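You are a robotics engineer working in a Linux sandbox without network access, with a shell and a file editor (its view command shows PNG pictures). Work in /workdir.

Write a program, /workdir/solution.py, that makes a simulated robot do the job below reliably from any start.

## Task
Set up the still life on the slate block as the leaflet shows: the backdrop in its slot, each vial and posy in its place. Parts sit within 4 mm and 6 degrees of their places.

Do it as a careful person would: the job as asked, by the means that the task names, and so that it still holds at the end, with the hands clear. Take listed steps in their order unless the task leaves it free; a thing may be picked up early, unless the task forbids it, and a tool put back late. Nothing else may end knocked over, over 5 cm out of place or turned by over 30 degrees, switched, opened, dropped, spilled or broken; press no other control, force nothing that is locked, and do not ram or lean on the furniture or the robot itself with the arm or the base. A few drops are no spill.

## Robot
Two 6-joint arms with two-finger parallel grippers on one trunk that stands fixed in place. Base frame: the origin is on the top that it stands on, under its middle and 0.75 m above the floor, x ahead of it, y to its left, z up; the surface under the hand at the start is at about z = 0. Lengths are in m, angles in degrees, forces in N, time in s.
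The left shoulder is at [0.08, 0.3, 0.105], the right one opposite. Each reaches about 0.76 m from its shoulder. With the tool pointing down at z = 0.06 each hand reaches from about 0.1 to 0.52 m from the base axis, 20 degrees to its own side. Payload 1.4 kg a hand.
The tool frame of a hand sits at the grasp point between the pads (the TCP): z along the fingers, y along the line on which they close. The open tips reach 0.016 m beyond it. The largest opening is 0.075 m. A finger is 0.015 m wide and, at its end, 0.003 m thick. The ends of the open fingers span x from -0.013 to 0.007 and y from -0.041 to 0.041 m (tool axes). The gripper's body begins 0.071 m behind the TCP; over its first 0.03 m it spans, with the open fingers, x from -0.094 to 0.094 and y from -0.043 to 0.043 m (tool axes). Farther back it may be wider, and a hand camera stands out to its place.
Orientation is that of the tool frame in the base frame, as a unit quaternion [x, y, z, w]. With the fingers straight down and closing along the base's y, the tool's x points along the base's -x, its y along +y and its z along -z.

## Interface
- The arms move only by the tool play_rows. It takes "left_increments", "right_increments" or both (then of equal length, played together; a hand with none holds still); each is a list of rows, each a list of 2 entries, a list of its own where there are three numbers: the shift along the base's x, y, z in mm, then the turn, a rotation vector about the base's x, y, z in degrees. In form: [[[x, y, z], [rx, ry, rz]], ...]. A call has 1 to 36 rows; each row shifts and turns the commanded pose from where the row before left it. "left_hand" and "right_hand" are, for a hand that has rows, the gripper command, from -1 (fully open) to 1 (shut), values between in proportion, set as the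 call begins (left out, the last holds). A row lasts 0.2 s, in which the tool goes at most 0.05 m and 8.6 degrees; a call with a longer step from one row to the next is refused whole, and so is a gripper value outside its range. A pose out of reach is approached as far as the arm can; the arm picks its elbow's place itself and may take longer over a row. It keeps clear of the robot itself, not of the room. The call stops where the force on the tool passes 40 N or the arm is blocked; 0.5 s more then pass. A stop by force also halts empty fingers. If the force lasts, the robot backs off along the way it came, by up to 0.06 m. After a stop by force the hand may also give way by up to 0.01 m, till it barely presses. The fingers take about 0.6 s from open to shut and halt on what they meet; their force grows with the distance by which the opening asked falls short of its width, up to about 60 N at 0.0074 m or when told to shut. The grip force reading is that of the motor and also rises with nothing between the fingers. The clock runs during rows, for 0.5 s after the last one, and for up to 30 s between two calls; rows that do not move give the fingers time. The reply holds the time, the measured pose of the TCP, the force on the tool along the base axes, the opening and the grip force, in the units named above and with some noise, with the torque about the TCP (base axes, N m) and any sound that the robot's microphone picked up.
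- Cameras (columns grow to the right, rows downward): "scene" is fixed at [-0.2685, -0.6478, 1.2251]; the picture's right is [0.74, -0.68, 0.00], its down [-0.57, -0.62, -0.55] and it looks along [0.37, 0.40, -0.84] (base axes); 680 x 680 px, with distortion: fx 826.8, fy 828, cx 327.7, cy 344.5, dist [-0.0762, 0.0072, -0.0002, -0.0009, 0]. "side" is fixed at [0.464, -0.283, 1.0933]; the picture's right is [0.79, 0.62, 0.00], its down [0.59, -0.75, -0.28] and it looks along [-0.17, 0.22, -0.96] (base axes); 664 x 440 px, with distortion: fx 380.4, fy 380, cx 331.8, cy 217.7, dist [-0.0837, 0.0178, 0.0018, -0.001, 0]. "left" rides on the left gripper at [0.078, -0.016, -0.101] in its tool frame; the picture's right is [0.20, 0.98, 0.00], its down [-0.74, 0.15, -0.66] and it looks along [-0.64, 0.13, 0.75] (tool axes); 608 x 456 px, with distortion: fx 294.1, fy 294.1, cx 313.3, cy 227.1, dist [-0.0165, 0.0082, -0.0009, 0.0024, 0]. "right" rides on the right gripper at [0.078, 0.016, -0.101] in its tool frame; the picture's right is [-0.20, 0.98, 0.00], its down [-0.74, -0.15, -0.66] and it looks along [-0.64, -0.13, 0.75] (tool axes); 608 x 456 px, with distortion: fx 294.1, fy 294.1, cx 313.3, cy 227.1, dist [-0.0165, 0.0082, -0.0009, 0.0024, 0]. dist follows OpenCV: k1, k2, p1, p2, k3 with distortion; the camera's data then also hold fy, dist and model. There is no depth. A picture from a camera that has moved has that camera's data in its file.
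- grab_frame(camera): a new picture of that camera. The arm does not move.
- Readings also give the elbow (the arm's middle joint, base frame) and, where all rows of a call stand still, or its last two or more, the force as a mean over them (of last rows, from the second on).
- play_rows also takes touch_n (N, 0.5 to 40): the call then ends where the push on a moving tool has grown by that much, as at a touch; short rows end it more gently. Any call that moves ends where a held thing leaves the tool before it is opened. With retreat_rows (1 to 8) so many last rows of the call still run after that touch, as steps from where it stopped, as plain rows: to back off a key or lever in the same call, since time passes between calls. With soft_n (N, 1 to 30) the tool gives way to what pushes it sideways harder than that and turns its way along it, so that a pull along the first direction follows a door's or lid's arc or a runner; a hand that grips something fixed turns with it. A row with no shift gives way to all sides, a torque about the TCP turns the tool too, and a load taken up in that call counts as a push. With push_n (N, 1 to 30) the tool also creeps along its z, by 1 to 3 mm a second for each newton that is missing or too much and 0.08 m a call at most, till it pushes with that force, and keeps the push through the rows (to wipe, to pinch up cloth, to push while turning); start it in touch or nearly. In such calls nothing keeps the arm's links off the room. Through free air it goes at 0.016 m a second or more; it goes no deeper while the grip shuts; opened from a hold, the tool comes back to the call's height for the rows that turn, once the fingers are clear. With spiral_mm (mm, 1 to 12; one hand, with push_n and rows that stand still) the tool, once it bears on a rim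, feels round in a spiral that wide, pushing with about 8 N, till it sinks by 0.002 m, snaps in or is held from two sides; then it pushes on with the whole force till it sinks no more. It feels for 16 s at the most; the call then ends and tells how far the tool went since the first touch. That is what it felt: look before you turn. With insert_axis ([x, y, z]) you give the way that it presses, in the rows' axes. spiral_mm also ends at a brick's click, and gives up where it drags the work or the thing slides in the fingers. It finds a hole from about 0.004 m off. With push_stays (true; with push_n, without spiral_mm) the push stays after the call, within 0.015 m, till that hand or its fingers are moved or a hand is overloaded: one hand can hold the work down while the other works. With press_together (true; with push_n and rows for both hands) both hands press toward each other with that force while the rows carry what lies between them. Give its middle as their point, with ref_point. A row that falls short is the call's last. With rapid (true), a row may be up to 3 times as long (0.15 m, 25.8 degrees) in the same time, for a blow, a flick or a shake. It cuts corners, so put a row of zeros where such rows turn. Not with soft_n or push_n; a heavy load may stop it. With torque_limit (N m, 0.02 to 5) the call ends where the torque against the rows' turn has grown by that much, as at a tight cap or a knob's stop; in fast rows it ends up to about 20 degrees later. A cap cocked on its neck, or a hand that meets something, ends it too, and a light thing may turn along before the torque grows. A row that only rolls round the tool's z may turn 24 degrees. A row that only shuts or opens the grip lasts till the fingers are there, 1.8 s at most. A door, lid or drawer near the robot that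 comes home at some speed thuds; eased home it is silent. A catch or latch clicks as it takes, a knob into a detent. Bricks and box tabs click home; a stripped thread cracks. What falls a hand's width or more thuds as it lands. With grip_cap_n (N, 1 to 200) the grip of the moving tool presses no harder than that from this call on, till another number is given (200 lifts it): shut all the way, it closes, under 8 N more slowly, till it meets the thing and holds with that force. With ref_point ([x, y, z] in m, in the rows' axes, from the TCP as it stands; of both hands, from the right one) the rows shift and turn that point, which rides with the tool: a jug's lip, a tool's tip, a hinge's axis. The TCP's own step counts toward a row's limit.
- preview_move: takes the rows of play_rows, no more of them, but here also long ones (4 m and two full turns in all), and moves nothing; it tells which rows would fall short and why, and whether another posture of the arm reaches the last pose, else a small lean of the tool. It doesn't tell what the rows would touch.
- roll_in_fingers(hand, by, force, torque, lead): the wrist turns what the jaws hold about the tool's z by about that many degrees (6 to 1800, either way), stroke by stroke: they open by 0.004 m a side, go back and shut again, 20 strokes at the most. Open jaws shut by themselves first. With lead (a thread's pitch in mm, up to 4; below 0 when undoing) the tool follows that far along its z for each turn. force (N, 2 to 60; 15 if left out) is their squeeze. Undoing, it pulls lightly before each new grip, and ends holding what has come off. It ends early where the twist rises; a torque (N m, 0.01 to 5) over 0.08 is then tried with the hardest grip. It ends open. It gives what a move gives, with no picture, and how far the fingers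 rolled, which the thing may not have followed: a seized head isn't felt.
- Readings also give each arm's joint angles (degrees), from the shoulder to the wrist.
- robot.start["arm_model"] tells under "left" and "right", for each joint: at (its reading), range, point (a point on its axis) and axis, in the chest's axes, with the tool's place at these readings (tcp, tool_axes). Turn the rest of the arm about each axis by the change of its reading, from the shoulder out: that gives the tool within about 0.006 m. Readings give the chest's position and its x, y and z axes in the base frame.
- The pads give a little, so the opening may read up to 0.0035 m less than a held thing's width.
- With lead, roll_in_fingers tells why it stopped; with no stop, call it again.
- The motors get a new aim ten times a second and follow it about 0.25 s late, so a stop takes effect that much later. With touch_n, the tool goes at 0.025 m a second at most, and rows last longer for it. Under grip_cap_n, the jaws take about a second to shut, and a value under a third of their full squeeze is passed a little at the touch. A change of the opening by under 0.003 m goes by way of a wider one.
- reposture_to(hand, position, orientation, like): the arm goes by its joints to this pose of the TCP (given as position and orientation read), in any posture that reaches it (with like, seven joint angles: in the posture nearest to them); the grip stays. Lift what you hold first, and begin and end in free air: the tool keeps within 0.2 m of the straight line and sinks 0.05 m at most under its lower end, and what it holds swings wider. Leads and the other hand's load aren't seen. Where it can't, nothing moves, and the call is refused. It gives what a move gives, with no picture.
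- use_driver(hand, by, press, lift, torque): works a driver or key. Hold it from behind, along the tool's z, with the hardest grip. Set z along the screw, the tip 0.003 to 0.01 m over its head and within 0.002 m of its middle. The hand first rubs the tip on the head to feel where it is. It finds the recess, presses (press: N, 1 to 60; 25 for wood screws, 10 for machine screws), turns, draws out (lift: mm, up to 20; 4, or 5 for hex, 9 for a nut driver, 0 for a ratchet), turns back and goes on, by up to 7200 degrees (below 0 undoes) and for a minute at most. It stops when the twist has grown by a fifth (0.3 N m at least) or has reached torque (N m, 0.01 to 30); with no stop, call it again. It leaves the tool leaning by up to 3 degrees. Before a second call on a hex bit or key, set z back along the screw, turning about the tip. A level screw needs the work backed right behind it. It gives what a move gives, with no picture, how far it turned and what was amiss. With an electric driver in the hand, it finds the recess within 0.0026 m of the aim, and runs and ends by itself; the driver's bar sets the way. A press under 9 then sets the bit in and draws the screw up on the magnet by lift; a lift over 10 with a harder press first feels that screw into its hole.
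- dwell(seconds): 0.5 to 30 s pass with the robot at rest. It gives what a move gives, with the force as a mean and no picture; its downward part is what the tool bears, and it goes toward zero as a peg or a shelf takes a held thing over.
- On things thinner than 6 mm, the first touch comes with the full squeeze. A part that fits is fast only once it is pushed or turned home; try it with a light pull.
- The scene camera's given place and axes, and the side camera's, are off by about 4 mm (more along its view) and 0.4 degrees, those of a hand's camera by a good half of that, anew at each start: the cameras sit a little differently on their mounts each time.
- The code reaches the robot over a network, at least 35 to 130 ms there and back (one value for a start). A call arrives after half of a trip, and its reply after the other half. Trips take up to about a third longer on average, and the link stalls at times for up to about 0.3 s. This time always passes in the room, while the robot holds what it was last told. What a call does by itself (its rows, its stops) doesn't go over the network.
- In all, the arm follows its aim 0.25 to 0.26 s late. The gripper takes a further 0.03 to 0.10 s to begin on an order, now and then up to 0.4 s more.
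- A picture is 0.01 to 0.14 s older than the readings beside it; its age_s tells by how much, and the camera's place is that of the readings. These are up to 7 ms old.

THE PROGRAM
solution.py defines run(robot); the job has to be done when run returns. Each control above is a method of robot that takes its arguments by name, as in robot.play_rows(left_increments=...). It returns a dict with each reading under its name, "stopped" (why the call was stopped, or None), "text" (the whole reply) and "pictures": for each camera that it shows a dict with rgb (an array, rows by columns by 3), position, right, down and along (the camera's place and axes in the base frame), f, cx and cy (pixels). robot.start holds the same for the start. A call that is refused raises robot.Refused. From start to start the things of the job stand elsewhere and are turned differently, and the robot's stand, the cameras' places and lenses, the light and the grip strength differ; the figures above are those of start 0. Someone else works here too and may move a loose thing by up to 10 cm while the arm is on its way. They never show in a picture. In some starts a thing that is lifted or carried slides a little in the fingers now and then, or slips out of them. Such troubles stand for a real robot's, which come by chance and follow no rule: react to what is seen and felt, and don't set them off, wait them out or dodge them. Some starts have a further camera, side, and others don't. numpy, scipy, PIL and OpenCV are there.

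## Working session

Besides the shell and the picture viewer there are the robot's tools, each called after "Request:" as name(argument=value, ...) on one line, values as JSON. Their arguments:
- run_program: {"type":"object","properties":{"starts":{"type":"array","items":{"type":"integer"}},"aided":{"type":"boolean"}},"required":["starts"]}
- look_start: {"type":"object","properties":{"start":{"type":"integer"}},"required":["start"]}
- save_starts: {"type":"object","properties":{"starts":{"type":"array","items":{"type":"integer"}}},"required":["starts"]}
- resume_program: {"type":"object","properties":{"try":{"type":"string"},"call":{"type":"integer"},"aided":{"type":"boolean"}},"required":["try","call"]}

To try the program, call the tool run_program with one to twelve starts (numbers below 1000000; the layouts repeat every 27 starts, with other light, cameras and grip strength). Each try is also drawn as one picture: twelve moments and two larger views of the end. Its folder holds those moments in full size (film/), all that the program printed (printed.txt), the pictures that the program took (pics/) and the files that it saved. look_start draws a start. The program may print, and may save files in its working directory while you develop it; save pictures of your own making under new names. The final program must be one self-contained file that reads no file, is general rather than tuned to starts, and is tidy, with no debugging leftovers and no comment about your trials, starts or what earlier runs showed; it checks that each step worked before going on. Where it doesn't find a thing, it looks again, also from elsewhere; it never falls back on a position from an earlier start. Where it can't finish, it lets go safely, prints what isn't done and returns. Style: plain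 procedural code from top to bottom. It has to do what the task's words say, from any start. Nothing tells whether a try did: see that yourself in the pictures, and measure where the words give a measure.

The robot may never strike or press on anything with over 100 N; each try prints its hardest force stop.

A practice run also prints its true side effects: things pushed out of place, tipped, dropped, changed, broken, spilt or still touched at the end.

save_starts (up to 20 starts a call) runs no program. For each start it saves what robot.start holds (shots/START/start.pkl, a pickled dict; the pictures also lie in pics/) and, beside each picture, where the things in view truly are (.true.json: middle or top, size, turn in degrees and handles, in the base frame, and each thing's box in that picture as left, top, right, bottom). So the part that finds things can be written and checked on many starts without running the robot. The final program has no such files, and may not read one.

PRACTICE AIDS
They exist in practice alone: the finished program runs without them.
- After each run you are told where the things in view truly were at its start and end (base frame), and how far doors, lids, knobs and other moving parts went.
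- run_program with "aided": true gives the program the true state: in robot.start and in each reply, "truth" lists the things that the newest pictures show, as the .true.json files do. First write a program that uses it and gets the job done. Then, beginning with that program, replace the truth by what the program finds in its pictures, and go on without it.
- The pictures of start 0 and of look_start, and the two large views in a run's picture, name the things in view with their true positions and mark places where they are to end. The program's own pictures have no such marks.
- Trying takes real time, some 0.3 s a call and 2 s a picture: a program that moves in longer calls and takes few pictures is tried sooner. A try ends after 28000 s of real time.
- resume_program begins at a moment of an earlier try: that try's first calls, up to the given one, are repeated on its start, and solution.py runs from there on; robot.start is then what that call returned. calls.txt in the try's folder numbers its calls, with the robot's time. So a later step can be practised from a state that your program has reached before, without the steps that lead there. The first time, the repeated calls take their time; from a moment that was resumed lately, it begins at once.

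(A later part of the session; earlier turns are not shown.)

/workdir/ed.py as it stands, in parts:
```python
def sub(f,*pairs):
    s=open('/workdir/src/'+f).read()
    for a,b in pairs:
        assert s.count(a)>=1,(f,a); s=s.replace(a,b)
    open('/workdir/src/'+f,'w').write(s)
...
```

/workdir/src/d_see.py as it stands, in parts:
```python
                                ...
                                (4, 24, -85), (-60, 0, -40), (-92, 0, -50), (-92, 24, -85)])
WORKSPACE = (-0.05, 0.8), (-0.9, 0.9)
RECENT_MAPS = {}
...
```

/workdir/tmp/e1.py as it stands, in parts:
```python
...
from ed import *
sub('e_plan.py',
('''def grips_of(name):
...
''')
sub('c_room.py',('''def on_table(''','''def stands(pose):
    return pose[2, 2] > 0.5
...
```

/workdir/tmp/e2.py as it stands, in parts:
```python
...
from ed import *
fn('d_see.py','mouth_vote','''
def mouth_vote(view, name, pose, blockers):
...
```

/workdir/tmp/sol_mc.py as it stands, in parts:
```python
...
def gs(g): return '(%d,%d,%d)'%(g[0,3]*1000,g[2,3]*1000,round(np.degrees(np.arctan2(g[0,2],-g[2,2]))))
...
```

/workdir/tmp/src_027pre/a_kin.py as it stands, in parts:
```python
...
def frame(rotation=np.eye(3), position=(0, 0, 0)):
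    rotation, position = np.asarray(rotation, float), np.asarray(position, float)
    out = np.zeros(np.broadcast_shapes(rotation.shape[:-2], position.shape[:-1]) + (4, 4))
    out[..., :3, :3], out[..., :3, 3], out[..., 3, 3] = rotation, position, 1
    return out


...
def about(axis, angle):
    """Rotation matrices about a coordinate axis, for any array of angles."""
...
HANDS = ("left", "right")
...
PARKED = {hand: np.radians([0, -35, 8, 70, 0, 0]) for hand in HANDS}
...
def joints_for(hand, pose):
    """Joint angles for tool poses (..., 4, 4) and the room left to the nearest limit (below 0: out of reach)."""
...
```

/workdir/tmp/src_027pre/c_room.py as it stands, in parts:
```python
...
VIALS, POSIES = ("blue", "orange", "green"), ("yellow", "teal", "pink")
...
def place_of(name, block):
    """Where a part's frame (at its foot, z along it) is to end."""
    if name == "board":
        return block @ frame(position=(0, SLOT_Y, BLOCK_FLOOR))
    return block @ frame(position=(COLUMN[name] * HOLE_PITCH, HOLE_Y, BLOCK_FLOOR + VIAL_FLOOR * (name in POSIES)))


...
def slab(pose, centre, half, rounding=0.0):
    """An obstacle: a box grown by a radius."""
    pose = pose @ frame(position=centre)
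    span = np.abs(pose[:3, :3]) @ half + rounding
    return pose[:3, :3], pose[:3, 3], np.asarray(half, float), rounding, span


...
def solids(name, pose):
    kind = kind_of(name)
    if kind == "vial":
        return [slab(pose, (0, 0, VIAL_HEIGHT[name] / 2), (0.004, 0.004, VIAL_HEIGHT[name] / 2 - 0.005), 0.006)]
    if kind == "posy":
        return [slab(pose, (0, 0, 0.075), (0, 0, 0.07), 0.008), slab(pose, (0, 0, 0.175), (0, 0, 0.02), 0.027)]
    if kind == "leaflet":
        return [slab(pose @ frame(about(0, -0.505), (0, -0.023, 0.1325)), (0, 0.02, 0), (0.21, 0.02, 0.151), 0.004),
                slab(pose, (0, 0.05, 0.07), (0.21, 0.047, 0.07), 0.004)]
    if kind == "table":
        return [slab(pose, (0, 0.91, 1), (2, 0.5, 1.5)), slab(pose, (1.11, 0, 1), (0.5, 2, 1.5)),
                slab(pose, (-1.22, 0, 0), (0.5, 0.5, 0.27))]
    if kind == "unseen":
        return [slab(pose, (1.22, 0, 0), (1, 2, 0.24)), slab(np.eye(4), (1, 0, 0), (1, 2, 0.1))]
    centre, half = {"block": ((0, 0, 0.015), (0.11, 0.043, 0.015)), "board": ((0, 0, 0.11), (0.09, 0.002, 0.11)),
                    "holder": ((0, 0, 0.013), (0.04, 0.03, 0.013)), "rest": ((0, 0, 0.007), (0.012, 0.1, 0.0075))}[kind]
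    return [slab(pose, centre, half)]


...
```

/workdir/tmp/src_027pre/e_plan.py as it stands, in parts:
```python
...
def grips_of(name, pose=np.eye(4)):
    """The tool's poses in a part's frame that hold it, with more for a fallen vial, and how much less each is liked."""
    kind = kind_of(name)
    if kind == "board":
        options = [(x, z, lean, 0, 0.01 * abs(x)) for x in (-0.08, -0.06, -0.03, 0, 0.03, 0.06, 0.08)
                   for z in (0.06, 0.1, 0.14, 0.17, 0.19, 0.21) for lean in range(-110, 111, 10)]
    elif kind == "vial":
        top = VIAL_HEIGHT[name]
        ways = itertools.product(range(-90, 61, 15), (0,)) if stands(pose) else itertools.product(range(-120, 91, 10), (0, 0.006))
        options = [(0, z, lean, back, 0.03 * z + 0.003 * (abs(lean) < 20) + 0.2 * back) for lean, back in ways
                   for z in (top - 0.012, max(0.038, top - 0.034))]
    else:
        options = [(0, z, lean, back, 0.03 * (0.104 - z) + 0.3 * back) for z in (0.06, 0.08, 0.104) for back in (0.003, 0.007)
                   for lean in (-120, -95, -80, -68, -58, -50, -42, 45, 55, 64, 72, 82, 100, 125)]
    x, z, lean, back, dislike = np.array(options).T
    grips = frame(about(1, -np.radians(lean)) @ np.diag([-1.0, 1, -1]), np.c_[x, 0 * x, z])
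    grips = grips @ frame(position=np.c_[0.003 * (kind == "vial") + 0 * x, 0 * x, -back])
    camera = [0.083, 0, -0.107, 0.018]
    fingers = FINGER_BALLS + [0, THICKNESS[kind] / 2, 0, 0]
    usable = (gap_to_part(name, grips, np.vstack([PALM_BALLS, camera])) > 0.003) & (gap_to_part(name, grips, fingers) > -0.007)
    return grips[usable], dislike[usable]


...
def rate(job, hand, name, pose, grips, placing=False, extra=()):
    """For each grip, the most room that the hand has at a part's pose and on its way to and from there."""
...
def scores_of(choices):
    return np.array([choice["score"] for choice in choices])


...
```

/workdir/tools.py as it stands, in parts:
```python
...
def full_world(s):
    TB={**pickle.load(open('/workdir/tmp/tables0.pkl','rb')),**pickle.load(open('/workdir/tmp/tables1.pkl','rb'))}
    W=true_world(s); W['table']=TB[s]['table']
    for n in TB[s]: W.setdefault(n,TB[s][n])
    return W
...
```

```bash
cd /workdir && cat src/h_hand.py
```

```text
from g_map import *
# ---------------------------------------------------------------- taking, passing and setting down

# How a part may lie off its grip, in the tool's axes: held firmly, after a little slide, and after a long one.
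FIRM_DOUBT = np.array([0.0015, 0.001, 0.0015, 0.012, 0.018, 0.012])
SLID_DOUBTS = ((0.008, 0.001, 0.008, 0.012, 0.1, 0.012), (0.02, 0.0015, 0.02, 0.015, 0.25, 0.015))
SQUEEZE = {"board": 200, "vial": 200, "posy": 12}
SEATED_HEIGHT = {"board": (-0.003, 0.0055), "vial": (-0.004, 0.007), "posy": (-0.009, 0.011)}
WELL_PLACED = {"board": (0.003, 0.0018, 0.004), "vial": (0.003, 0.003, 0.004), "posy": (0.003, 0.003, 0.01)}
MOST_BALANCINGS = 8


def squared(grip):
    """The grip as the shut fingers make it: the part midway between them and square to them."""
    grip = flat_frame(0, 0, np.pi / 2 - yaw_of(grip[:3, 1])) @ grip
    return frame(about(1, -np.arctan2(grip[0, 2], -grip[2, 2])) @ np.diag([-1.0, 1, -1]), grip[:3, 3] * [1, 0, 1])


def exit_of(choice):
    """The move, in the tool's frame, that frees the open fingers."""
    return inverse(choice["parts"][0] @ choice["grip"]) @ choice["away"]


def barely_held(job, hand):
    """Whether a posy has slipped to the very edge of the pads."""
    return hand in job["held"] and job["held"][hand][0] in POSIES and job["width"][hand] < 0.0035


def approach(job, hand, pose):
    """Brings the tool to a pose, looking shortly before it whether all things are still where they were."""
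    goal, room = joints_for(hand, pose)
    check(room > -0.02, f"the {hand} arm doesn't reach that far")
    postures = clear_way(job, hand, goal, 0.035)
    far = postures[np.linalg.norm((tool_pose(hand, postures) - pose)[:, :3, 3], axis=1) > 0.075]
    if len(far):
        travel(job, hand, far[-1])
        check(not barely_held(job, hand), f"the {hand} hand has nearly lost its hold")
        glance(job, [hand] + job["fixed"])
    travel(job, hand, goal)


def shut(job, hand, name):
    set_fingers(job, hand, THICKNESS[kind_of(name)] + 0.005, 1)
    set_fingers(job, hand, 0.0, 4, grip_cap_n=SQUEEZE[kind_of(name)])
    if job["width"][hand] > THICKNESS[kind_of(name)]:
        set_fingers(job, hand, 0.0, 4)


def reach_and_grip(job, name, choice):
    hand, planned = choice["hand"], job["world"][name]
    set_fingers(job, hand, OPENING[kind_of(name)], 1)
    approach(job, hand, choice["away"])
    glance(job, [hand] + job["fixed"])
    change = job["world"][name] @ inverse(planned)
    target = change @ choice["parts"][0] @ choice["grip"]
    if np.linalg.norm((tool_of(job, hand) - change @ choice["away"])[:3, 3]) > 0.004:
        settle(job, hand, change @ choice["away"], 0.003)
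    job["exit"][hand] = OPENING[kind_of(name)], exit_of(choice)
    check(not glide(job, hand, target), f"the {hand} hand was stopped on its way to the {title_of(name)}")
    settle(job, hand, target, 0.002, 1.2)
    check(np.linalg.norm((tool_of(job, hand) - target)[:3, 3]) < 0.008, f"the {hand} hand doesn't get to the {title_of(name)}")
    shut(job, hand, name)
    log("  gripped", name, "change", mm(target, choice["parts"][0] @ choice["grip"]), "width", job["width"][hand], "miss", mm(tool_of(job, hand), target))  # DEV
    job["held"][hand] = name, squared(inverse(job["world"][name]) @ tool_of(job, hand))
    job["done"].discard(name)
    job["grip known"], job["grip shown"] = name not in POSIES, False
    carry_along(job, hand)


def release(job, hand, leave):
    kind = kind_of(job["held"].pop(hand)[0])
    job["exit"][hand] = LETTING_GO[kind], leave
    set_fingers(job, hand, THICKNESS[kind] + 0.003, 15 if kind == "posy" else 5)
    set_fingers(job, hand, LETTING_GO[kind], 4)


def withdraw(job, hand):
    check(not glide(job, hand, tool_of(job, hand) @ job["exit"][hand][1]), f"the {hand} hand was stopped as it withdrew")
    del job["exit"][hand]


def measure_grip(job, hand, wanted):
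    """Sees how the part now lies in the fingers; it counts as held firmly unless the pictures tell against that."""
    name, grip = job["held"][hand]
    for doubt in SLID_DOUBTS:
        expect(job, name, tool_of(job, hand) @ inverse(squared(grip)), doubt, squared(grip))
        verdict = inspect(job, name, 0 * UP, wanted)
        blur = np.sqrt(np.diag(job["spread"])[job["spots"][name]["index"]])
        log("  measured", name, verdict, "in tool", job["value"][job["spots"][name]["index"]] * MM, "sd", blur * MM, "firm" if within(job, name, FIRM_DOUBT) else "SLID", "true err", true_error(job, name))  # DEV
        if verdict > 0:
            firm, sharp = within(job, name, FIRM_DOUBT), blur[4] < 0.025 if name in POSIES else blur[:3].max() < 0.002
            job["grip known"] = sharp or (firm and job["grip known"])
            if firm or (name == "board" and job["grip shown"] and not sharp):
                narrow(job, name, FIRM_DOUBT)
                log("    firm", job["value"][job["spots"][name]["index"]] * MM, "true err", true_error(job, name))  # DEV
            job["held"][hand] = name, inverse(job["world"][name]) @ tool_of(job, hand)
            return verdict
    carry_along(job, hand)
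    return verdict


def watch(job, hand):
    along_pads = tool_of(job, hand)[:3, 0:3:2]
    view_closely(job, job["held"][hand][0], along_pads @ along_pads.T)


def hold_out(job, hand):
    """Brings a held part out into the open."""
    name, grip = job["held"][hand]
    park(job, OTHER[hand])
    yaw, lean = RANDOM.uniform(-1, 1, (2, 4000)) * [[np.pi], [0.6]]
    poses = frame(about(2, yaw) @ about(1, lean), RANDOM.uniform((0.15, -0.25, 0.06), (0.5, 0.25, 0.3), (4000, 3)))
    q, room = joints_for(hand, poses @ grip)
    q, poses = q[room > 0.08], poses[room > 0.08]
    if len(q):
        gaps = clearance(hand, q, obstacles_for(job, hand, [name], 0.035), job["width"][hand], load_of(name, grip), 0.07)
        if gaps.max() > 0.03:
            travel(job, hand, q[np.argmax(gaps - 0.08 * abs(poses[:, 1, 3]))])


def show(job, hand):
    """Shows a held part to the other hand's camera, to see how it lies in the fingers."""
    hold_out(job, hand)
    watch(job, hand)
    job["grip shown"] = False
    if (measure_grip(job, hand, 0.0015) < 0 or barely_held(job, hand)) and job["held"][hand][0] != "board":
        lay_aside(job, hand)
    job["grip shown"] = True


def lay_aside(job, hand):
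    """Lets a part go as low as can be over a free spot, however it lies in the fingers; it has to be found anew."""
    name, grip = job["held"][hand]
    yaw, lean, roll = RANDOM.uniform(-1, 1, (3, 12000)) * [[np.pi], [1.3], [np.pi if name == "board" else 0.4]]
    tools = frame(about(2, yaw) @ about(1, np.pi + lean) @ about(2, roll), RANDOM.uniform((0.1, -0.5, 0), (0.5, 0.3, 0), (12000, 3)))
    load, leave = np.vstack([load_of(name, grip), (0, 0, 0, 0.02)]), frame(position=-0.08 * UP)
    tools = shifted(tools, np.outer(0.006 - (tools[:, 2, :3] @ load[:, :3].T - load[:, 3]).min(1), UP))
    room = room_score(hand, *joints_for(hand, np.stack([tools, tools @ leave])), obstacles_for(job, hand, [name]), 0.03)
    check(room.max() > TIGHT, f"there is no room to lay the {title_of(name)} down")
    parts = tools[room > TIGHT] @ inverse(grip)
    part = parts[np.argmax(np.minimum(elbow_room(job, name, parts), 0.08) - parts[:, 2] @ np.r_[middle_of(name), 1])]
    log("LAY ASIDE", name, part[:3, 3] * 1000, part[:3, 2])  # DEV
    travel(job, hand, joints_for(hand, part @ grip @ leave)[0])
    set_fingers(job, hand, 0.0, grip_cap_n=SQUEEZE[kind_of(name)] / 2)
    glide(job, hand, part @ grip, 0.005)
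    release(job, hand, leave)
    withdraw(job, hand)


def hand_over(job, giver):
    name, grip = job["held"][giver]
    plan = plan_handover(job, giver, name, squared(grip))
    log("HANDOVER", round(plan["score"], 3), gs(plan.get("grip", grip)))  # DEV
    check(plan["score"] > TIGHT, f"the {name} can't be passed to the other hand")
    travel(job, giver, joints_for(giver, plan["parts"][0] @ grip)[0])
    check(measure_grip(job, giver, 0.004) > 0, f"the {name} isn't seen in the {giver} hand")
    change = job["world"][name] @ inverse(plan["parts"][0])
    reach_and_grip(job, name, dict(plan, parts=change @ plan["parts"], away=change @ plan["away"]))
    release(job, giver, inverse(grip) @ shifted(grip, plan["leave"]))
    withdraw(job, giver)
    park(job, giver)


def put_down(job, hand, pose):
    name, grip = job["held"][hand]
    choice = rate(job, hand, name, pose, grip[None])[0]
    check(choice["score"] > 0, f"the {title_of(name)} can't be put down there")
    approach(job, hand, choice["parts"][1] @ grip)
    measure_grip(job, hand, 0.004)
    grip = job["held"][hand][1]
    poses = np.array([*choice["parts"] @ grip, choice["parts"][0] @ grip @ exit_of(choice)])
    check(joints_for(hand, poses)[1].min() > -0.01, f"the {title_of(name)} has slid too far in the fingers")
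    settle(job, hand, shifted(choice["parts"][0], (0.026 if name == "board" else 0.012) * UP) @ grip, 0.003)
    glide(job, hand, shifted(choice["parts"][0], -0.001 * UP) @ grip, 0.003)
    log("  down", mm(job["world"][name], choice["parts"][0]), "true err", true_error(job, name))  # DEV
    release(job, hand, exit_of(choice))
    withdraw(job, hand)
    expect(job, name, pose)
    confirm(job, name)


def confirm(job, name):
    """Looks closely whether a loose thing is where it is taken to be; if not, it counts as lost."""
    if name in job["spots"] and inspect(job, name, middle_of(name), 0.002) < 1:
        del job["spots"][name]
        check(False, f"the {title_of(name)} isn't seen where it should be")
    if name in VIALS and name in job["spots"] and not stands(job["world"][name]):
        tell_ends(job, name)
    log("  confirmed", name, "true err", true_error(job, name))  # DEV


def tell_ends(job, name):
    """Looks along a fallen vial, to see which of its ends is the mouth."""
    vote = 0
    for _ in range(5):
        axis = job["world"][name][:3, 2]
        cameras = view_closely(job, name, np.eye(3) - np.outer(axis, axis)) + job["fixed"]
        glance(job, cameras, name)
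        pose, blockers = job["world"][name], blockers_for(job, [name])
        vote += sum(mouth_vote(view, name, pose, blockers) - mouth_vote(view, name, end_for_end(name, pose), blockers)
                    for view in job["views"][-len(cameras):])
        log("  ENDS", name, vote, [(view["name"], round(mouth_vote(view, name, pose, blockers), 1), round(mouth_vote(view, name, end_for_end(name, pose), blockers), 1)) for view in job["views"][-len(cameras):]])  # DEV
        if vote < -6:
            expect(job, name, end_for_end(name, pose))
            vote = 0
        if vote > 12:
            break


# ---------------------------------------------------------------- setting a part in

# A part enters its opening edge first. An entry holds the opening's pose, that edge in the part's frame, and axes
# whose x and y point toward it. A step holds its rows; the edge's offset from the opening (x, y, z in mm); the part's
# lean toward x and y (degrees); and the push on the edge (x, y, z in N).

def course(job, hand, entry, steps):
    """Row by row through the steps: the tool's poses, the leading edge's places and the pushes on it."""
    mouth, edge, axes = entry
    steps = np.array(steps, float)
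    rows = np.array([np.interp(np.arange(1, steps[:, 0].sum() + 1), steps[:, 0].cumsum(), column) for column in steps.T[1:]]).T
    edges = mouth @ frame(turn(np.cross(UP, np.radians(rows[:, 3:6]) * [1, 1, 0] @ axes)), edge + 0.001 * rows[:, :3] @ axes)
    return edges @ frame(position=-edge) @ job["held"][hand][1], edges[:, :3, 3], rows[:, 5:] @ axes @ mouth[:3, :3].T


def lead(job, hand, entry, steps):
    """Bears the held part through the steps, and tells the offset at which its leading edge ends."""
    mouth, edge, axes = entry
    bear(job, hand, *course(job, hand, entry, steps))
    offset = 1000 * axes @ (apply(inverse(mouth) @ job["world"][job["held"][hand][0]], edge) - edge)
    DEV.setdefault("led", []).append(offset.round(1))  # DEV
    return offset


def poise(job, hand, mouth, start, leans):
    """Holds the part just over its opening, by an entry and one of the leans that leave the arm room."""
    name, options = job["held"][hand][0], []
    obstacles = obstacles_for(job, hand, [name])
    for lean in 8 * leans:
        if name == "board":
            axes = np.diag([*RANDOM.choice((-1, 1), 2), 1.0])
            entry = mouth, np.array([BOARD_HALF, BOARD_THICK / 2, 0]) @ axes, axes
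        else:
            axes = about(2, RANDOM.uniform(0, 2 * np.pi))
            entry = mouth, THICKNESS[kind_of(name)] / 2 * axes[0], axes
        poses, edges, _ = course(job, hand, entry, [(1, *start, *lean, 0, 0, 0), (1, 0, 0, -8, *lean, 0, 0, 0)])
        room = room_score(hand, *joints_for(hand, poses), obstacles, job["width"][hand])
        options.append((min(room, 0.008) * (1 - 0.15 * leans.index(lean)), entry, lean, poses[0], edges[0]))
    room, entry, lean, pose, edge = max(options, key=lambda option: option[0])
    check(room > 0, f"there is no room to offer the {title_of(name)} to its place")
    glide(job, hand, pose)
    settle(job, hand, pose, 0.002, 1.2, apply(inverse(pose), edge))
    DEV["led"] = [lean, np.sign(apply(job["held"][hand][1], (-.044, 0, -.166))[0] * entry[1][0]), (1000 * entry[2] @ (apply(inverse(mouth) @ job["world"][name], entry[1]) - entry[1])).round(1)]  # DEV
    return entry, lean


def rubbing(depth, lean, down, around):
    """Steps that press the edge down and push it round in a growing spiral."""
    return [(1, 0, 0, -depth, *lean, *around * (0.3 + 0.03 * k) * (about(2, k * np.pi / 4)[:2, 0] + [lean[0] / 30, 0]), -down)
            for k in range(24)]


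def offer_board(job, hand, mouth):
    """Lands a corner beside the slot, creeps it in, slides it to the slot's end and levels the board."""
    entry, lean = poise(job, hand, mouth, (-6, -2, 5), [(4, 9), (4, 6), (4, 2), (2.5, 2)])
    offset = lead(job, hand, entry, [(0, -6, -2, 5, *lean, 0, 0, 0), (4, -6, -2, -1, *lean, 0, 0, 0), (4, -6, -2, -3, *lean, 0, 0, -1.5)])
    for push in (0.5, 1, 1.5, 2.1, 2.8):
        if offset[2] > -3.5 and offset[1] < 4:
            offset = lead(job, hand, entry, [(0, -6, 0, -3, *lean, 0, 0, -1.5), (3, -6, 0, -3, *lean, 0, push, -1.5),
                                             (3, -6, 0, -3, *lean, 0, push, -1.5), (2, -6, 0, -4, *lean, 0, 0, -1.5),
                                             (4, -6, 0, -4, *lean, 0, 0, -1.5)])
    tilted = lean[0], 0
    offset = lead(job, hand, entry, [(0, -6, 0, -4, *lean, 0, 0, -1.5), (7, -6, 0, -7, *tilted, 0, 0, -1.2), (3, -5, 0, -8, *tilted, 0, 0, -0.8)])
    if offset[2] < -3.5 and abs(offset[1]) < 6:
        lead(job, hand, entry, [(0, -5, 0, -8, *tilted, 0, 0, -0.6), (7, 3, 0, -9, *tilted, 0.6, 0, -0.4),
                                (10, 2, 0, -10, 1, 0, 0.6, 0, 0), (5, 1, 0, -14, 0, 0, 0.3, 0, 0), (3, 0, 0, -14, 0, 0, 0, 0, 0)])


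def offer_vial(job, hand, mouth):
    """Dips the foot's edge into the hole, rubs till it is centred and rights the vial."""
    entry, lean = poise(job, hand, mouth, (-1.2, 0, 5), [(8, 0), (5, 0), (1, 0)])
    offset = lead(job, hand, entry, [(0, -1.2, 0, 5, *lean, 0, 0, 0), (4, -1.2, 0, -1, *lean, 0, 0, 0), (4, -1.2, 0, -3, *lean, 0, 0, -2.6)])
    if offset[2] > -6:
        lead(job, hand, entry, rubbing(3, lean, 2.6, 1.9))
    offset = lead(job, hand, entry, [(0, 0, 0, -3, *lean, 0.7, 0, -2.6), (10, 0, 0, -8, 0, 0, 0.7, 0, -2.6), (3, 0, 0, -12, 0, 0, 0, 0, -1)])
    if offset[2] > -8:
        lead(job, hand, entry, rubbing(5, (0, 0), 2.6, 2.2) + [(4, 0, 0, -12, 0, 0, 0, 0, -1)])


def offer_posy(job, hand, mouth):
    """Lowers the stem's end lightly into the vial, feeling round for the mouth if it lands on the rim."""
    entry, lean = poise(job, hand, mouth, (0, 0, 6), [(4, 0), (2, 0), (0, 0)])
    offset = lead(job, hand, entry, [(0, 0, 0, 6, *lean, 0, 0, 0), (5, 0, 0, -1, *lean, 0, 0, 0), (6, 1, 0, -5, *lean, 0, 0, -0.4)])
    if offset[2] > -4:
        lead(job, hand, entry, rubbing(3, lean, 0.8, 0.6))
    lead(job, hand, entry, [(0, 1, 0, -5, *lean, 0, 0, -0.4), (9, 0, 0, -12, 0, 0, 0, 0, 0), (3, 0, 0, -12, 0, 0, 0, 0, 0)])


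def entered(job, name, mouth):
    foot = apply(inverse(mouth), job["world"][name][:3, 3])
    return foot[2] < -0.0065 and np.hypot(*foot[:2]) < 0.007


def lower(job, hand, poses, leave):
    """Lowers a part that has entered its opening through these poses, and lets it go at rest."""
    name, grip = job["held"][hand]
    steps, end = [job["world"][name], *poses], poses[-1]
    line = np.concatenate([blend(a, b, int(np.linalg.norm((a - b)[:3, 3]) / 0.003) + 2) for a, b in zip(steps, steps[1:])] + [[end] * 4])
    bear(job, hand, line @ grip, line[:, :3, 3], -UP * (name not in POSIES))
    if name not in POSIES and job["world"][name][2, 3] > end[2, 3] + 0.003:
        lead(job, hand, (end, 0 * UP, np.eye(3)), rubbing(0, (0, 0), 2.5, 1)[8:] + [(4, 0, 0, 0, 0, 0, 0, 0, -1)])
    log("  deep", (six_of(inverse(end) @ job["world"][name]) * MM).round(1))  # DEV
    least, most = SEATED_HEIGHT[kind_of(name)]
    check(least * (1 + job["grip shown"]) < job["world"][name][2, 3] - end[2, 3] < most,
          f"the {title_of(name)} doesn't come to rest on its seat")
    if name == "board":
        balance(job, hand, end, leave)
    else:
        settle(job, hand, end @ grip, 0.01, 1.1)
        log("  rest", (six_of(inverse(end) @ job["world"][name]) * MM).round(1), "true off", true_offset(name))  # DEV
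        release(job, hand, leave)
    withdraw(job, hand)
    review(job, name)


def balance(job, hand, end, leave):
    """Opens the fingers softly round the seated board, and grips it anew for as long as it topples against the slot's side."""
    name, grip = job["held"][hand]
    for again in range(MOST_BALANCINGS):
        if again:
            settle(job, hand, end @ grip, 0.01, 1.1)
            shut(job, hand, name)
            job["held"][hand] = name, shifted(grip, (inverse(end) @ tool_of(job, hand) - grip)[:3, 3] * [1, 0, 1])
        settle(job, hand, shifted(end, 0.0015 * UP) @ job["held"][hand][1], 0.0015, 1.1)
        set_fingers(job, hand, 0.0, 3, grip_cap_n=4)
        release(job, hand, leave)
        expect(job, name, end, HOME_DOUBT[name])
        verdicts = [look(job, camera)[name] for camera in job["fixed"] + [hand]]
        del job["spots"][name]
        log("  BALANCE", verdicts, (1000 * off_place(job, name) @ job["world"]["block"][:3, :3]).round(1), "true", true_offset(name))  # DEV
        if sum(verdicts) > 0 and abs(off_place(job, name) @ end[:3, 1]) < 0.4 * BOARD_THICK:
            return


def set_in(job, hand, choice):
    """Sets the held part into its place, unless it lies so differently in the fingers that a new plan is needed."""
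    name, grip = job["held"][hand]
    above = choice["parts"][-1]
    mouth = above @ frame(position=-HOVER * UP)
    higher = shifted(above, np.outer((0.022, 0.015, 0.008, 0), UP)) @ grip
    room = room_score(hand, *joints_for(hand, higher[None]), obstacles_for(job, hand, [name]), job["width"][hand])
    approach(job, hand, higher[np.minimum(room, 0.008).argmax()])
    watch(job, hand)
    for wanted in (0.0035, 0.0035, 0.002):
        known = measure_grip(job, hand, wanted) >= 0 and job["grip known"]
        save(job, name)  # DEV
        if barely_held(job, hand) or not (known or job["grip shown"]):
            return show(job, hand)
        if np.linalg.norm(six_of(inverse(grip) @ job["held"][hand][1]) * [1, 1, 1, 0.06, 0.06, 0.06]) > 0.008:
            return None
        {"board": offer_board, "vial": offer_vial, "posy": offer_posy}[kind_of(name)](job, hand, mouth)
        log("OFFER", name, int(entered(job, name, mouth)), *DEV["led"], "true off", true_offset(name))  # DEV
        inside = entered(job, name, mouth)
        if inside and name in POSIES:  # it may as well have gone down beside the vial
            inside = measure_grip(job, hand, 0.01) >= 0 and entered(job, name, shifted(mouth, 0.003 * UP))
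        if inside:
            return lower(job, hand, choice["parts"][-2::-1], exit_of(choice))
        rise(job, hand, above[2, 3] - job["world"][name][2, 3])
    return check(False, f"the {title_of(name)} doesn't go into its place")


def rise(job, hand, height):
    """Lifts a held part straight up, aiming higher for as long as the arm stays short and can reach farther."""
    name, goal = job["held"][hand][0], shifted(tool_of(job, hand), height * UP)
    aim = goal
    for _ in range(3):
        check(not glide(job, hand, aim, 0.005), f"the {title_of(name)} doesn't come free")
        short = goal[2, 3] - tool_of(job, hand)[2, 3]
        aim = shifted(aim, short * UP)
        if short < 0.005 or joints_for(hand, aim)[1] < 0:
            break


def crookedness(job, name):
    """How far a part is off its place, where 1 is as far as it may be left."""
    return np.linalg.norm(off_place(job, name) @ job["world"]["block"][:3, :3] / WELL_PLACED[kind_of(name)])


def review(job, name):
    """Measures how a part stands in its place; it is done only if it is seen there."""
    job["done"].discard(name)
    expect(job, name, place_of(name, job["world"]["block"]), SEATED_DOUBT[kind_of(name)])
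    try:
        verdict = inspect(job, name, middle_of(name), 0.001 if name in ("board", "pink") else 0.002)
        for _ in range(2):
            if 0.7 < crookedness(job, name) < 1.7:
                log("  doubtful", name, (1000 * off_place(job, name) @ job["world"]["block"][:3, :3]).round(1))  # DEV
                verdict += glance(job, view_closely(job, name, doubt_at(job, name, middle_of(name))), name)
        log("  wide", name, job["value"][job["spots"][name]["index"]] * MM, within(job, name, HOME_DOUBT[kind_of(name)]))  # DEV
        if within(job, name, HOME_DOUBT[kind_of(name)]):
            narrow(job, name, HOME_DOUBT[kind_of(name)])
    finally:
        del job["spots"][name]
    log("REVIEW", name, verdict, (1000 * off_place(job, name) @ job["world"]["block"][:3, :3]).round(1), "true", true_offset(name))  # DEV
    check(verdict > 0, f"the {title_of(name)} isn't seen in its place")
    job["done"].add(name)


def upright(job, name, pose):
    """The pose in a part's place that is turned like this one."""
    place = place_of(name, job["world"]["block"])
    spin = yaw_of((inverse(place) @ pose)[:3, 0])
    return place @ flat_frame(0, 0, np.pi * round(spin / np.pi) if name == "board" else spin)


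def straighten(job, name):
    """Grips a part that leans or stands high in its place, and sets it down again, upright."""
    grips, dislike = grips_of(name)
    halfway = blend(job["world"][name], upright(job, name, job["world"][name]), 2)[0]
    choices = [choice for hand in HANDS for choice in rate(parked(job), hand, name, halfway, grips)]
    room = [joints_for(choice["hand"], upright(job, name, choice["parts"][0]) @ choice["grip"] @ [np.eye(4), exit_of(choice)])[1].min()
            if choice["score"] > 0 else -1 for choice in choices]
    scores = np.minimum(scores_of(choices), TIGHT + 0.2 * np.array(room))
    merit = np.minimum(scores, ROOMY) + np.tile(0.03 * grips[:, 2, 3] - dislike, 2)
    needed = 0.005 if scores.max() > 0.005 or crookedness(job, name) < 1.2 else 0.001
    best = np.argmax((scores > needed) + merit * RANDOM.uniform(0.85, 1, len(merit)))
    job["straightened"][name] += 1
    log("STRAIGHTEN", name, round(scores[best], 3), choices[best].get("hand"), gs(choices[best].get("grip", grips[0])))  # DEV
    if scores[best] > needed:
        hand = choices[best]["hand"]
        park(job, OTHER[hand])
        reach_and_grip(job, name, choices[best])
        lower(job, hand, [upright(job, name, job["world"][name])], exit_of(choices[best]))


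def bring(job, name):
    """Brings a part to its place, or to where it can be taken by a better grip."""
    score, choice, spot = plan_transfer(parked(job), name)
    hand = next(iter(job["held"]), None) or choice.get("hand")
    if score <= 0 and job["held"] and name != "board":
        return lay_aside(job, hand)
    check(score > 0, f"no grip brings the {title_of(name)} to its place")
    log("PLAN", name, round(score, 3), hand, "held" if job["held"] else gs(choice["grip"]), None if spot is None else spot[:3, 3])  # DEV
    park(job, OTHER[hand])
    if not job["held"]:
        reach_and_grip(job, name, choice)
        if name == "board":
            job["world"]["holder"] = holder_of(job["world"][name])
        reachable = joints_for(hand, shifted(tool_of(job, hand), 0.045 * UP))[1] > 0
        rise(job, hand, 0.045 if name == "board" and reachable else 0.03)
    if spot is not None:
        return put_down(job, hand, spot)
    for passes in range(4):
        choice = rate(parked(job), hand, name, place_of(name, job["world"]["block"]), job["held"][hand][1][None], True)[0]
        if choice["score"] > 0.4 * score or name != "board" or passes == 3:
            break
        hand_over(job, hand)
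        hand = OTHER[hand]
    check(choice["score"] > 0, f"the {title_of(name)} can't be set in with this grip")
    return set_in(job, hand, choice)
```

```bash
cd /workdir && cat > tmp/t83.py <<'E'
exec(open('/workdir/an.py').read())
from tools import full_world
for s in (184,):
    W=full_world(s); B=W['block']
    for n in ('board',)+VIALS: W[n]=place_of(n,B)
    job={'world':W,'q':PARKED,'held':{},'mishaps':0}
    for name in POSIES:
        grips,dis=grips_of(name,W[name])
        print(name,place_of(name,B)[:3,3]*1000)
        for h in HANDS:
            a=scores_of(rate(job,h,name,W[name],grips)); b=scores_of(rate(job,h,name,place_of(name,B),grips,True))
            print('  ',h,'pick',[(gs(grips[k]),int(a[k]*1000)) for k in np.argsort(-a)[:8] if a[k]>0])
            print('  ',h,'place',[(gs(grips[k]),int(b[k]*1000)) for k in np.argsort(-b)[:8] if b[k]>0])
E
python tmp/t83.py
```

```text
yellow [319.48  -8.22  13.  ]
   left pick []
   left place [('(2,105,-58)', 19), ('(2,105,-50)', 17), ('(5,107,-58)', 17), ('(6,106,-68)', 17), ('(5,108,-50)', 15), ('(2,105,-68)', 15), ('(2,104,-80)', 15), ('(5,63,-58)', 15)]
   right pick [('(-5,55,125)', 0)]
   right place [('(-6,104,82)', 21), ('(4,109,-42)', 21), ('(5,108,-50)', 21), ('(5,107,-58)', 20), ('(2,105,-50)', 20), ('(2,105,-58)', 20), ('(6,106,-68)', 20), ('(2,105,-68)', 19)]
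teal [381.96   9.7   13.  ]
   left pick [('(-5,75,125)', 9), ('(-2,58,125)', 8), ('(-2,78,125)', 7), ('(-5,55,125)', 7)]
   left place [('(5,83,-58)', 14), ('(5,107,-58)', 13), ('(2,105,-58)', 13), ('(2,81,-58)', 13), ('(2,105,-50)', 12), ('(5,63,-58)', 10), ('(2,61,-58)', 9), ('(5,108,-50)', 9)]
   right pick []
   right place [('(-6,60,82)', 16), ('(5,63,-58)', 15), ('(5,83,-58)', 15), ('(5,107,-58)', 15), ('(2,81,-58)', 14), ('(2,61,-58)', 14), ('(2,105,-58)', 14), ('(2,105,-50)', 14)]
pink [444.44  27.61  13.  ]
   left pick [('(-5,55,125)', 4), ('(-2,58,125)', 3)]
   left place [('(4,109,-42)', 13), ('(5,108,-50)', 11), ('(2,105,-50)', 10), ('(-6,82,72)', 6), ('(-2,80,72)', 5), ('(5,107,-58)', 3), ('(2,105,-58)', 3), ('(-6,62,72)', 2)]
   right pick []
   right place [('(4,109,-42)', 21), ('(2,105,-50)', 21), ('(5,108,-50)', 21), ('(-6,104,82)', 21), ('(2,105,-58)', 20), ('(5,107,-58)', 20), ('(2,105,-68)', 20), ('(6,106,-68)', 20)]
```

```bash
cd /workdir && cat > tmp/t84.py <<'E'
exec(open('/workdir/an.py').read())
from tools import full_world
W=full_world(184); B=W['block']
for n in ('board',)+VIALS: W[n]=place_of(n,B)
job={'world':W,'q':PARKED,'held':{},'mishaps':0}
Z=(0.008,0.012,0.03,0.045,0.052,0.06,0.07,0.08); L=(112,125,130,135,140,145)
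for name in POSIES:
  for h in HANDS:
    print(name,h)
    z,lean=np.array([(z,l) for l in L for z in Z]).T; x=0*z
    grips = frame(about(1, -np.radians(lean)) @ np.diag([-1.0, 1, -1]), np.c_[x, 0 * x, z])@frame(position=(0,0,-.005))
    c=rate(job,h,name,W[name],grips); a=scores_of(c)
    if a.max()>0:
        print(np.maximum(a.reshape(len(L),-1)*1000,-1).round().astype(int))
        k=a.argmax(); q,room=joints_for(h,c[k]['parts']@c[k]['grip']); print(np.degrees(q).round(),room, c[k]['parts'][0][2,1])
E
python tmp/t84.py
```

```text
yellow left
yellow right
[[-1 -1 -1 -1 -1 -1 -1 -1]
 [ 3 -1 -1 -1 -1 -1 -1 -1]
 [ 2 -1 -1 -1  3  5  8  1]
 [ 1 -1 -1  1  6 10 13 11]
 [ 1 -1 -1  1  6  8  9 10]
 [-1 -1 -1 -1 -1 -1 -1 -1]]
[[ 24.  59. -40.  25.  -6.  23.]
 [ 24.  58. -46.  31.  -6.  23.]] [0.11 0.08] 0.20791169081775934
teal left
[[-1 -1 -1 -1 -1 -1 -1 -1]
 [-1 -1 -1  0  4  8 10  9]
 [-1 -1 -1  0  4  9 14 12]
 [-1 -1 -1 -1 -1 -1  7 16]
 [-1 -1 -1 -1 -1 -1  3  9]
 [-1 -1 -1 -1 -1 -1 -1 -1]]
[[-22.  56. -37.  29.  18. -19.]
 [-22.  56. -42.  35.  18. -19.]] [0.13 0.1 ] 0.0
teal right
pink left
[[-1 -1 -1 -1 -1 -1 -1 -1]
 [-1 -1 -1 -1  0  4 -1 -1]
 [-1 -1 -1 -1 -1  2  7  8]
 [-1 -1 -1 -1 -1 -1 -1  4]
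 [-1 -1 -1 -1 -1 -1 -1 -1]
 [-1 -1 -1 -1 -1 -1 -1 -1]]
[[-22.  60. -43.  27.   0. -35.]
 [-22.  60. -49.  33.   0. -35.]] [0.1  0.06] -0.40673664307580015
pink right
[[-1 -1 -1 -1 -1 -1 -1 -1]
 [-1 -1 -1 -1 -1 -1 -1 -1]
 [-1 -1 -1 -1 -1 -1 -1 -1]
 [-1 -1 -1 -1 -1 -1 -1 -1]
 [-1 -1 -1 -1 -1 -1 -1  3]
 [-1 -1 -1 -1 -1 -1 -1 -1]]
[[ 30.  66. -49.  22.  -9.  30.]
 [ 30.  66. -56.  28.  -9.  30.]] [0.06 0.02] 0.3090169943749474
```

```bash
cd /workdir && python - <<'E'
from ed import *
sub('e_plan.py',('45, 55, 64, 72, 82, 100, 125)]','45, 55, 64, 72, 82, 100, 125, 131, 136)]'))
sub('d_see.py',('WORKSPACE = (-0.05, 0.8), (-0.9, 0.9)','WORKSPACE = (-0.05, 0.9), (-0.9, 0.9)'))
sub('c_room.py',('''[slab(pose, (1.22, 0, 0), (1, 2, 0.24)), slab(np.eye(4), (1, 0, 0), (1, 2, 0.1))]''','''[slab(pose, (1.22, 0, 0), (1, 2, 0.24)), slab(pose, (1, 0, 0), (1, 0.17, 0.24)),
                slab(np.eye(4), (1, 0, 0), (1, 2, 0.1))]'''))
E
python build.py dev.py; (OMP_NUM_THREADS=1 timeout 550 python tmp/t78.py 1 184 751 > tmp/o0.txt 2>&1 & OMP_NUM_THREADS=1 timeout 550 python tmp/t78.py 2 238 184 > tmp/o1.txt 2>&1; wait); cat tmp/o0.txt tmp/o1.txt
```

```text
184 The still life is set up. bo:11 H17 bl:19 or:19 gr:10* gr:10 ye:10* ye:9 te:11* te:12 pi:8* pi:10
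751 The still life is set up. bo:11 H17 bl:19 or:19 gr:10* gr:10 ye:10* ye:11 te:11* te:11 pi:8* pi:12
238 The still life is set up. bo:11 H18 bl:19 or:19 gr:10* gr:10 ye:9* ye:12 te:11* te:12 pi:8* pi:10
184 The still life is set up. bo:11 H17 bl:19 or:19 gr:10* gr:10 ye:9* ye:13 te:11* te:12 pi:8* pi:10
```

Request:
save_starts(starts=[265,292,319,346,373,400,427,454,481,508])

```text
shots/265: start.pkl, pics/000_scene.true.json, pics/000_right.true.json, pics/000_left.true.json, pics/000_side.true.json
start 292: the simulator could not run this start; take another
shots/319: start.pkl, pics/000_scene.true.json, pics/000_right.true.json, pics/000_left.true.json, pics/000_side.true.json
start 346: the simulator could not run this start; take another
start 373: the simulator could not run this start; take another
start 400: the simulator could not run this start; take another
start 427: the simulator could not run this start; take another
start 454: the simulator could not run this start; take another
start 481: the simulator could not run this start; take another
start 508: the simulator could not run this start; take another
```

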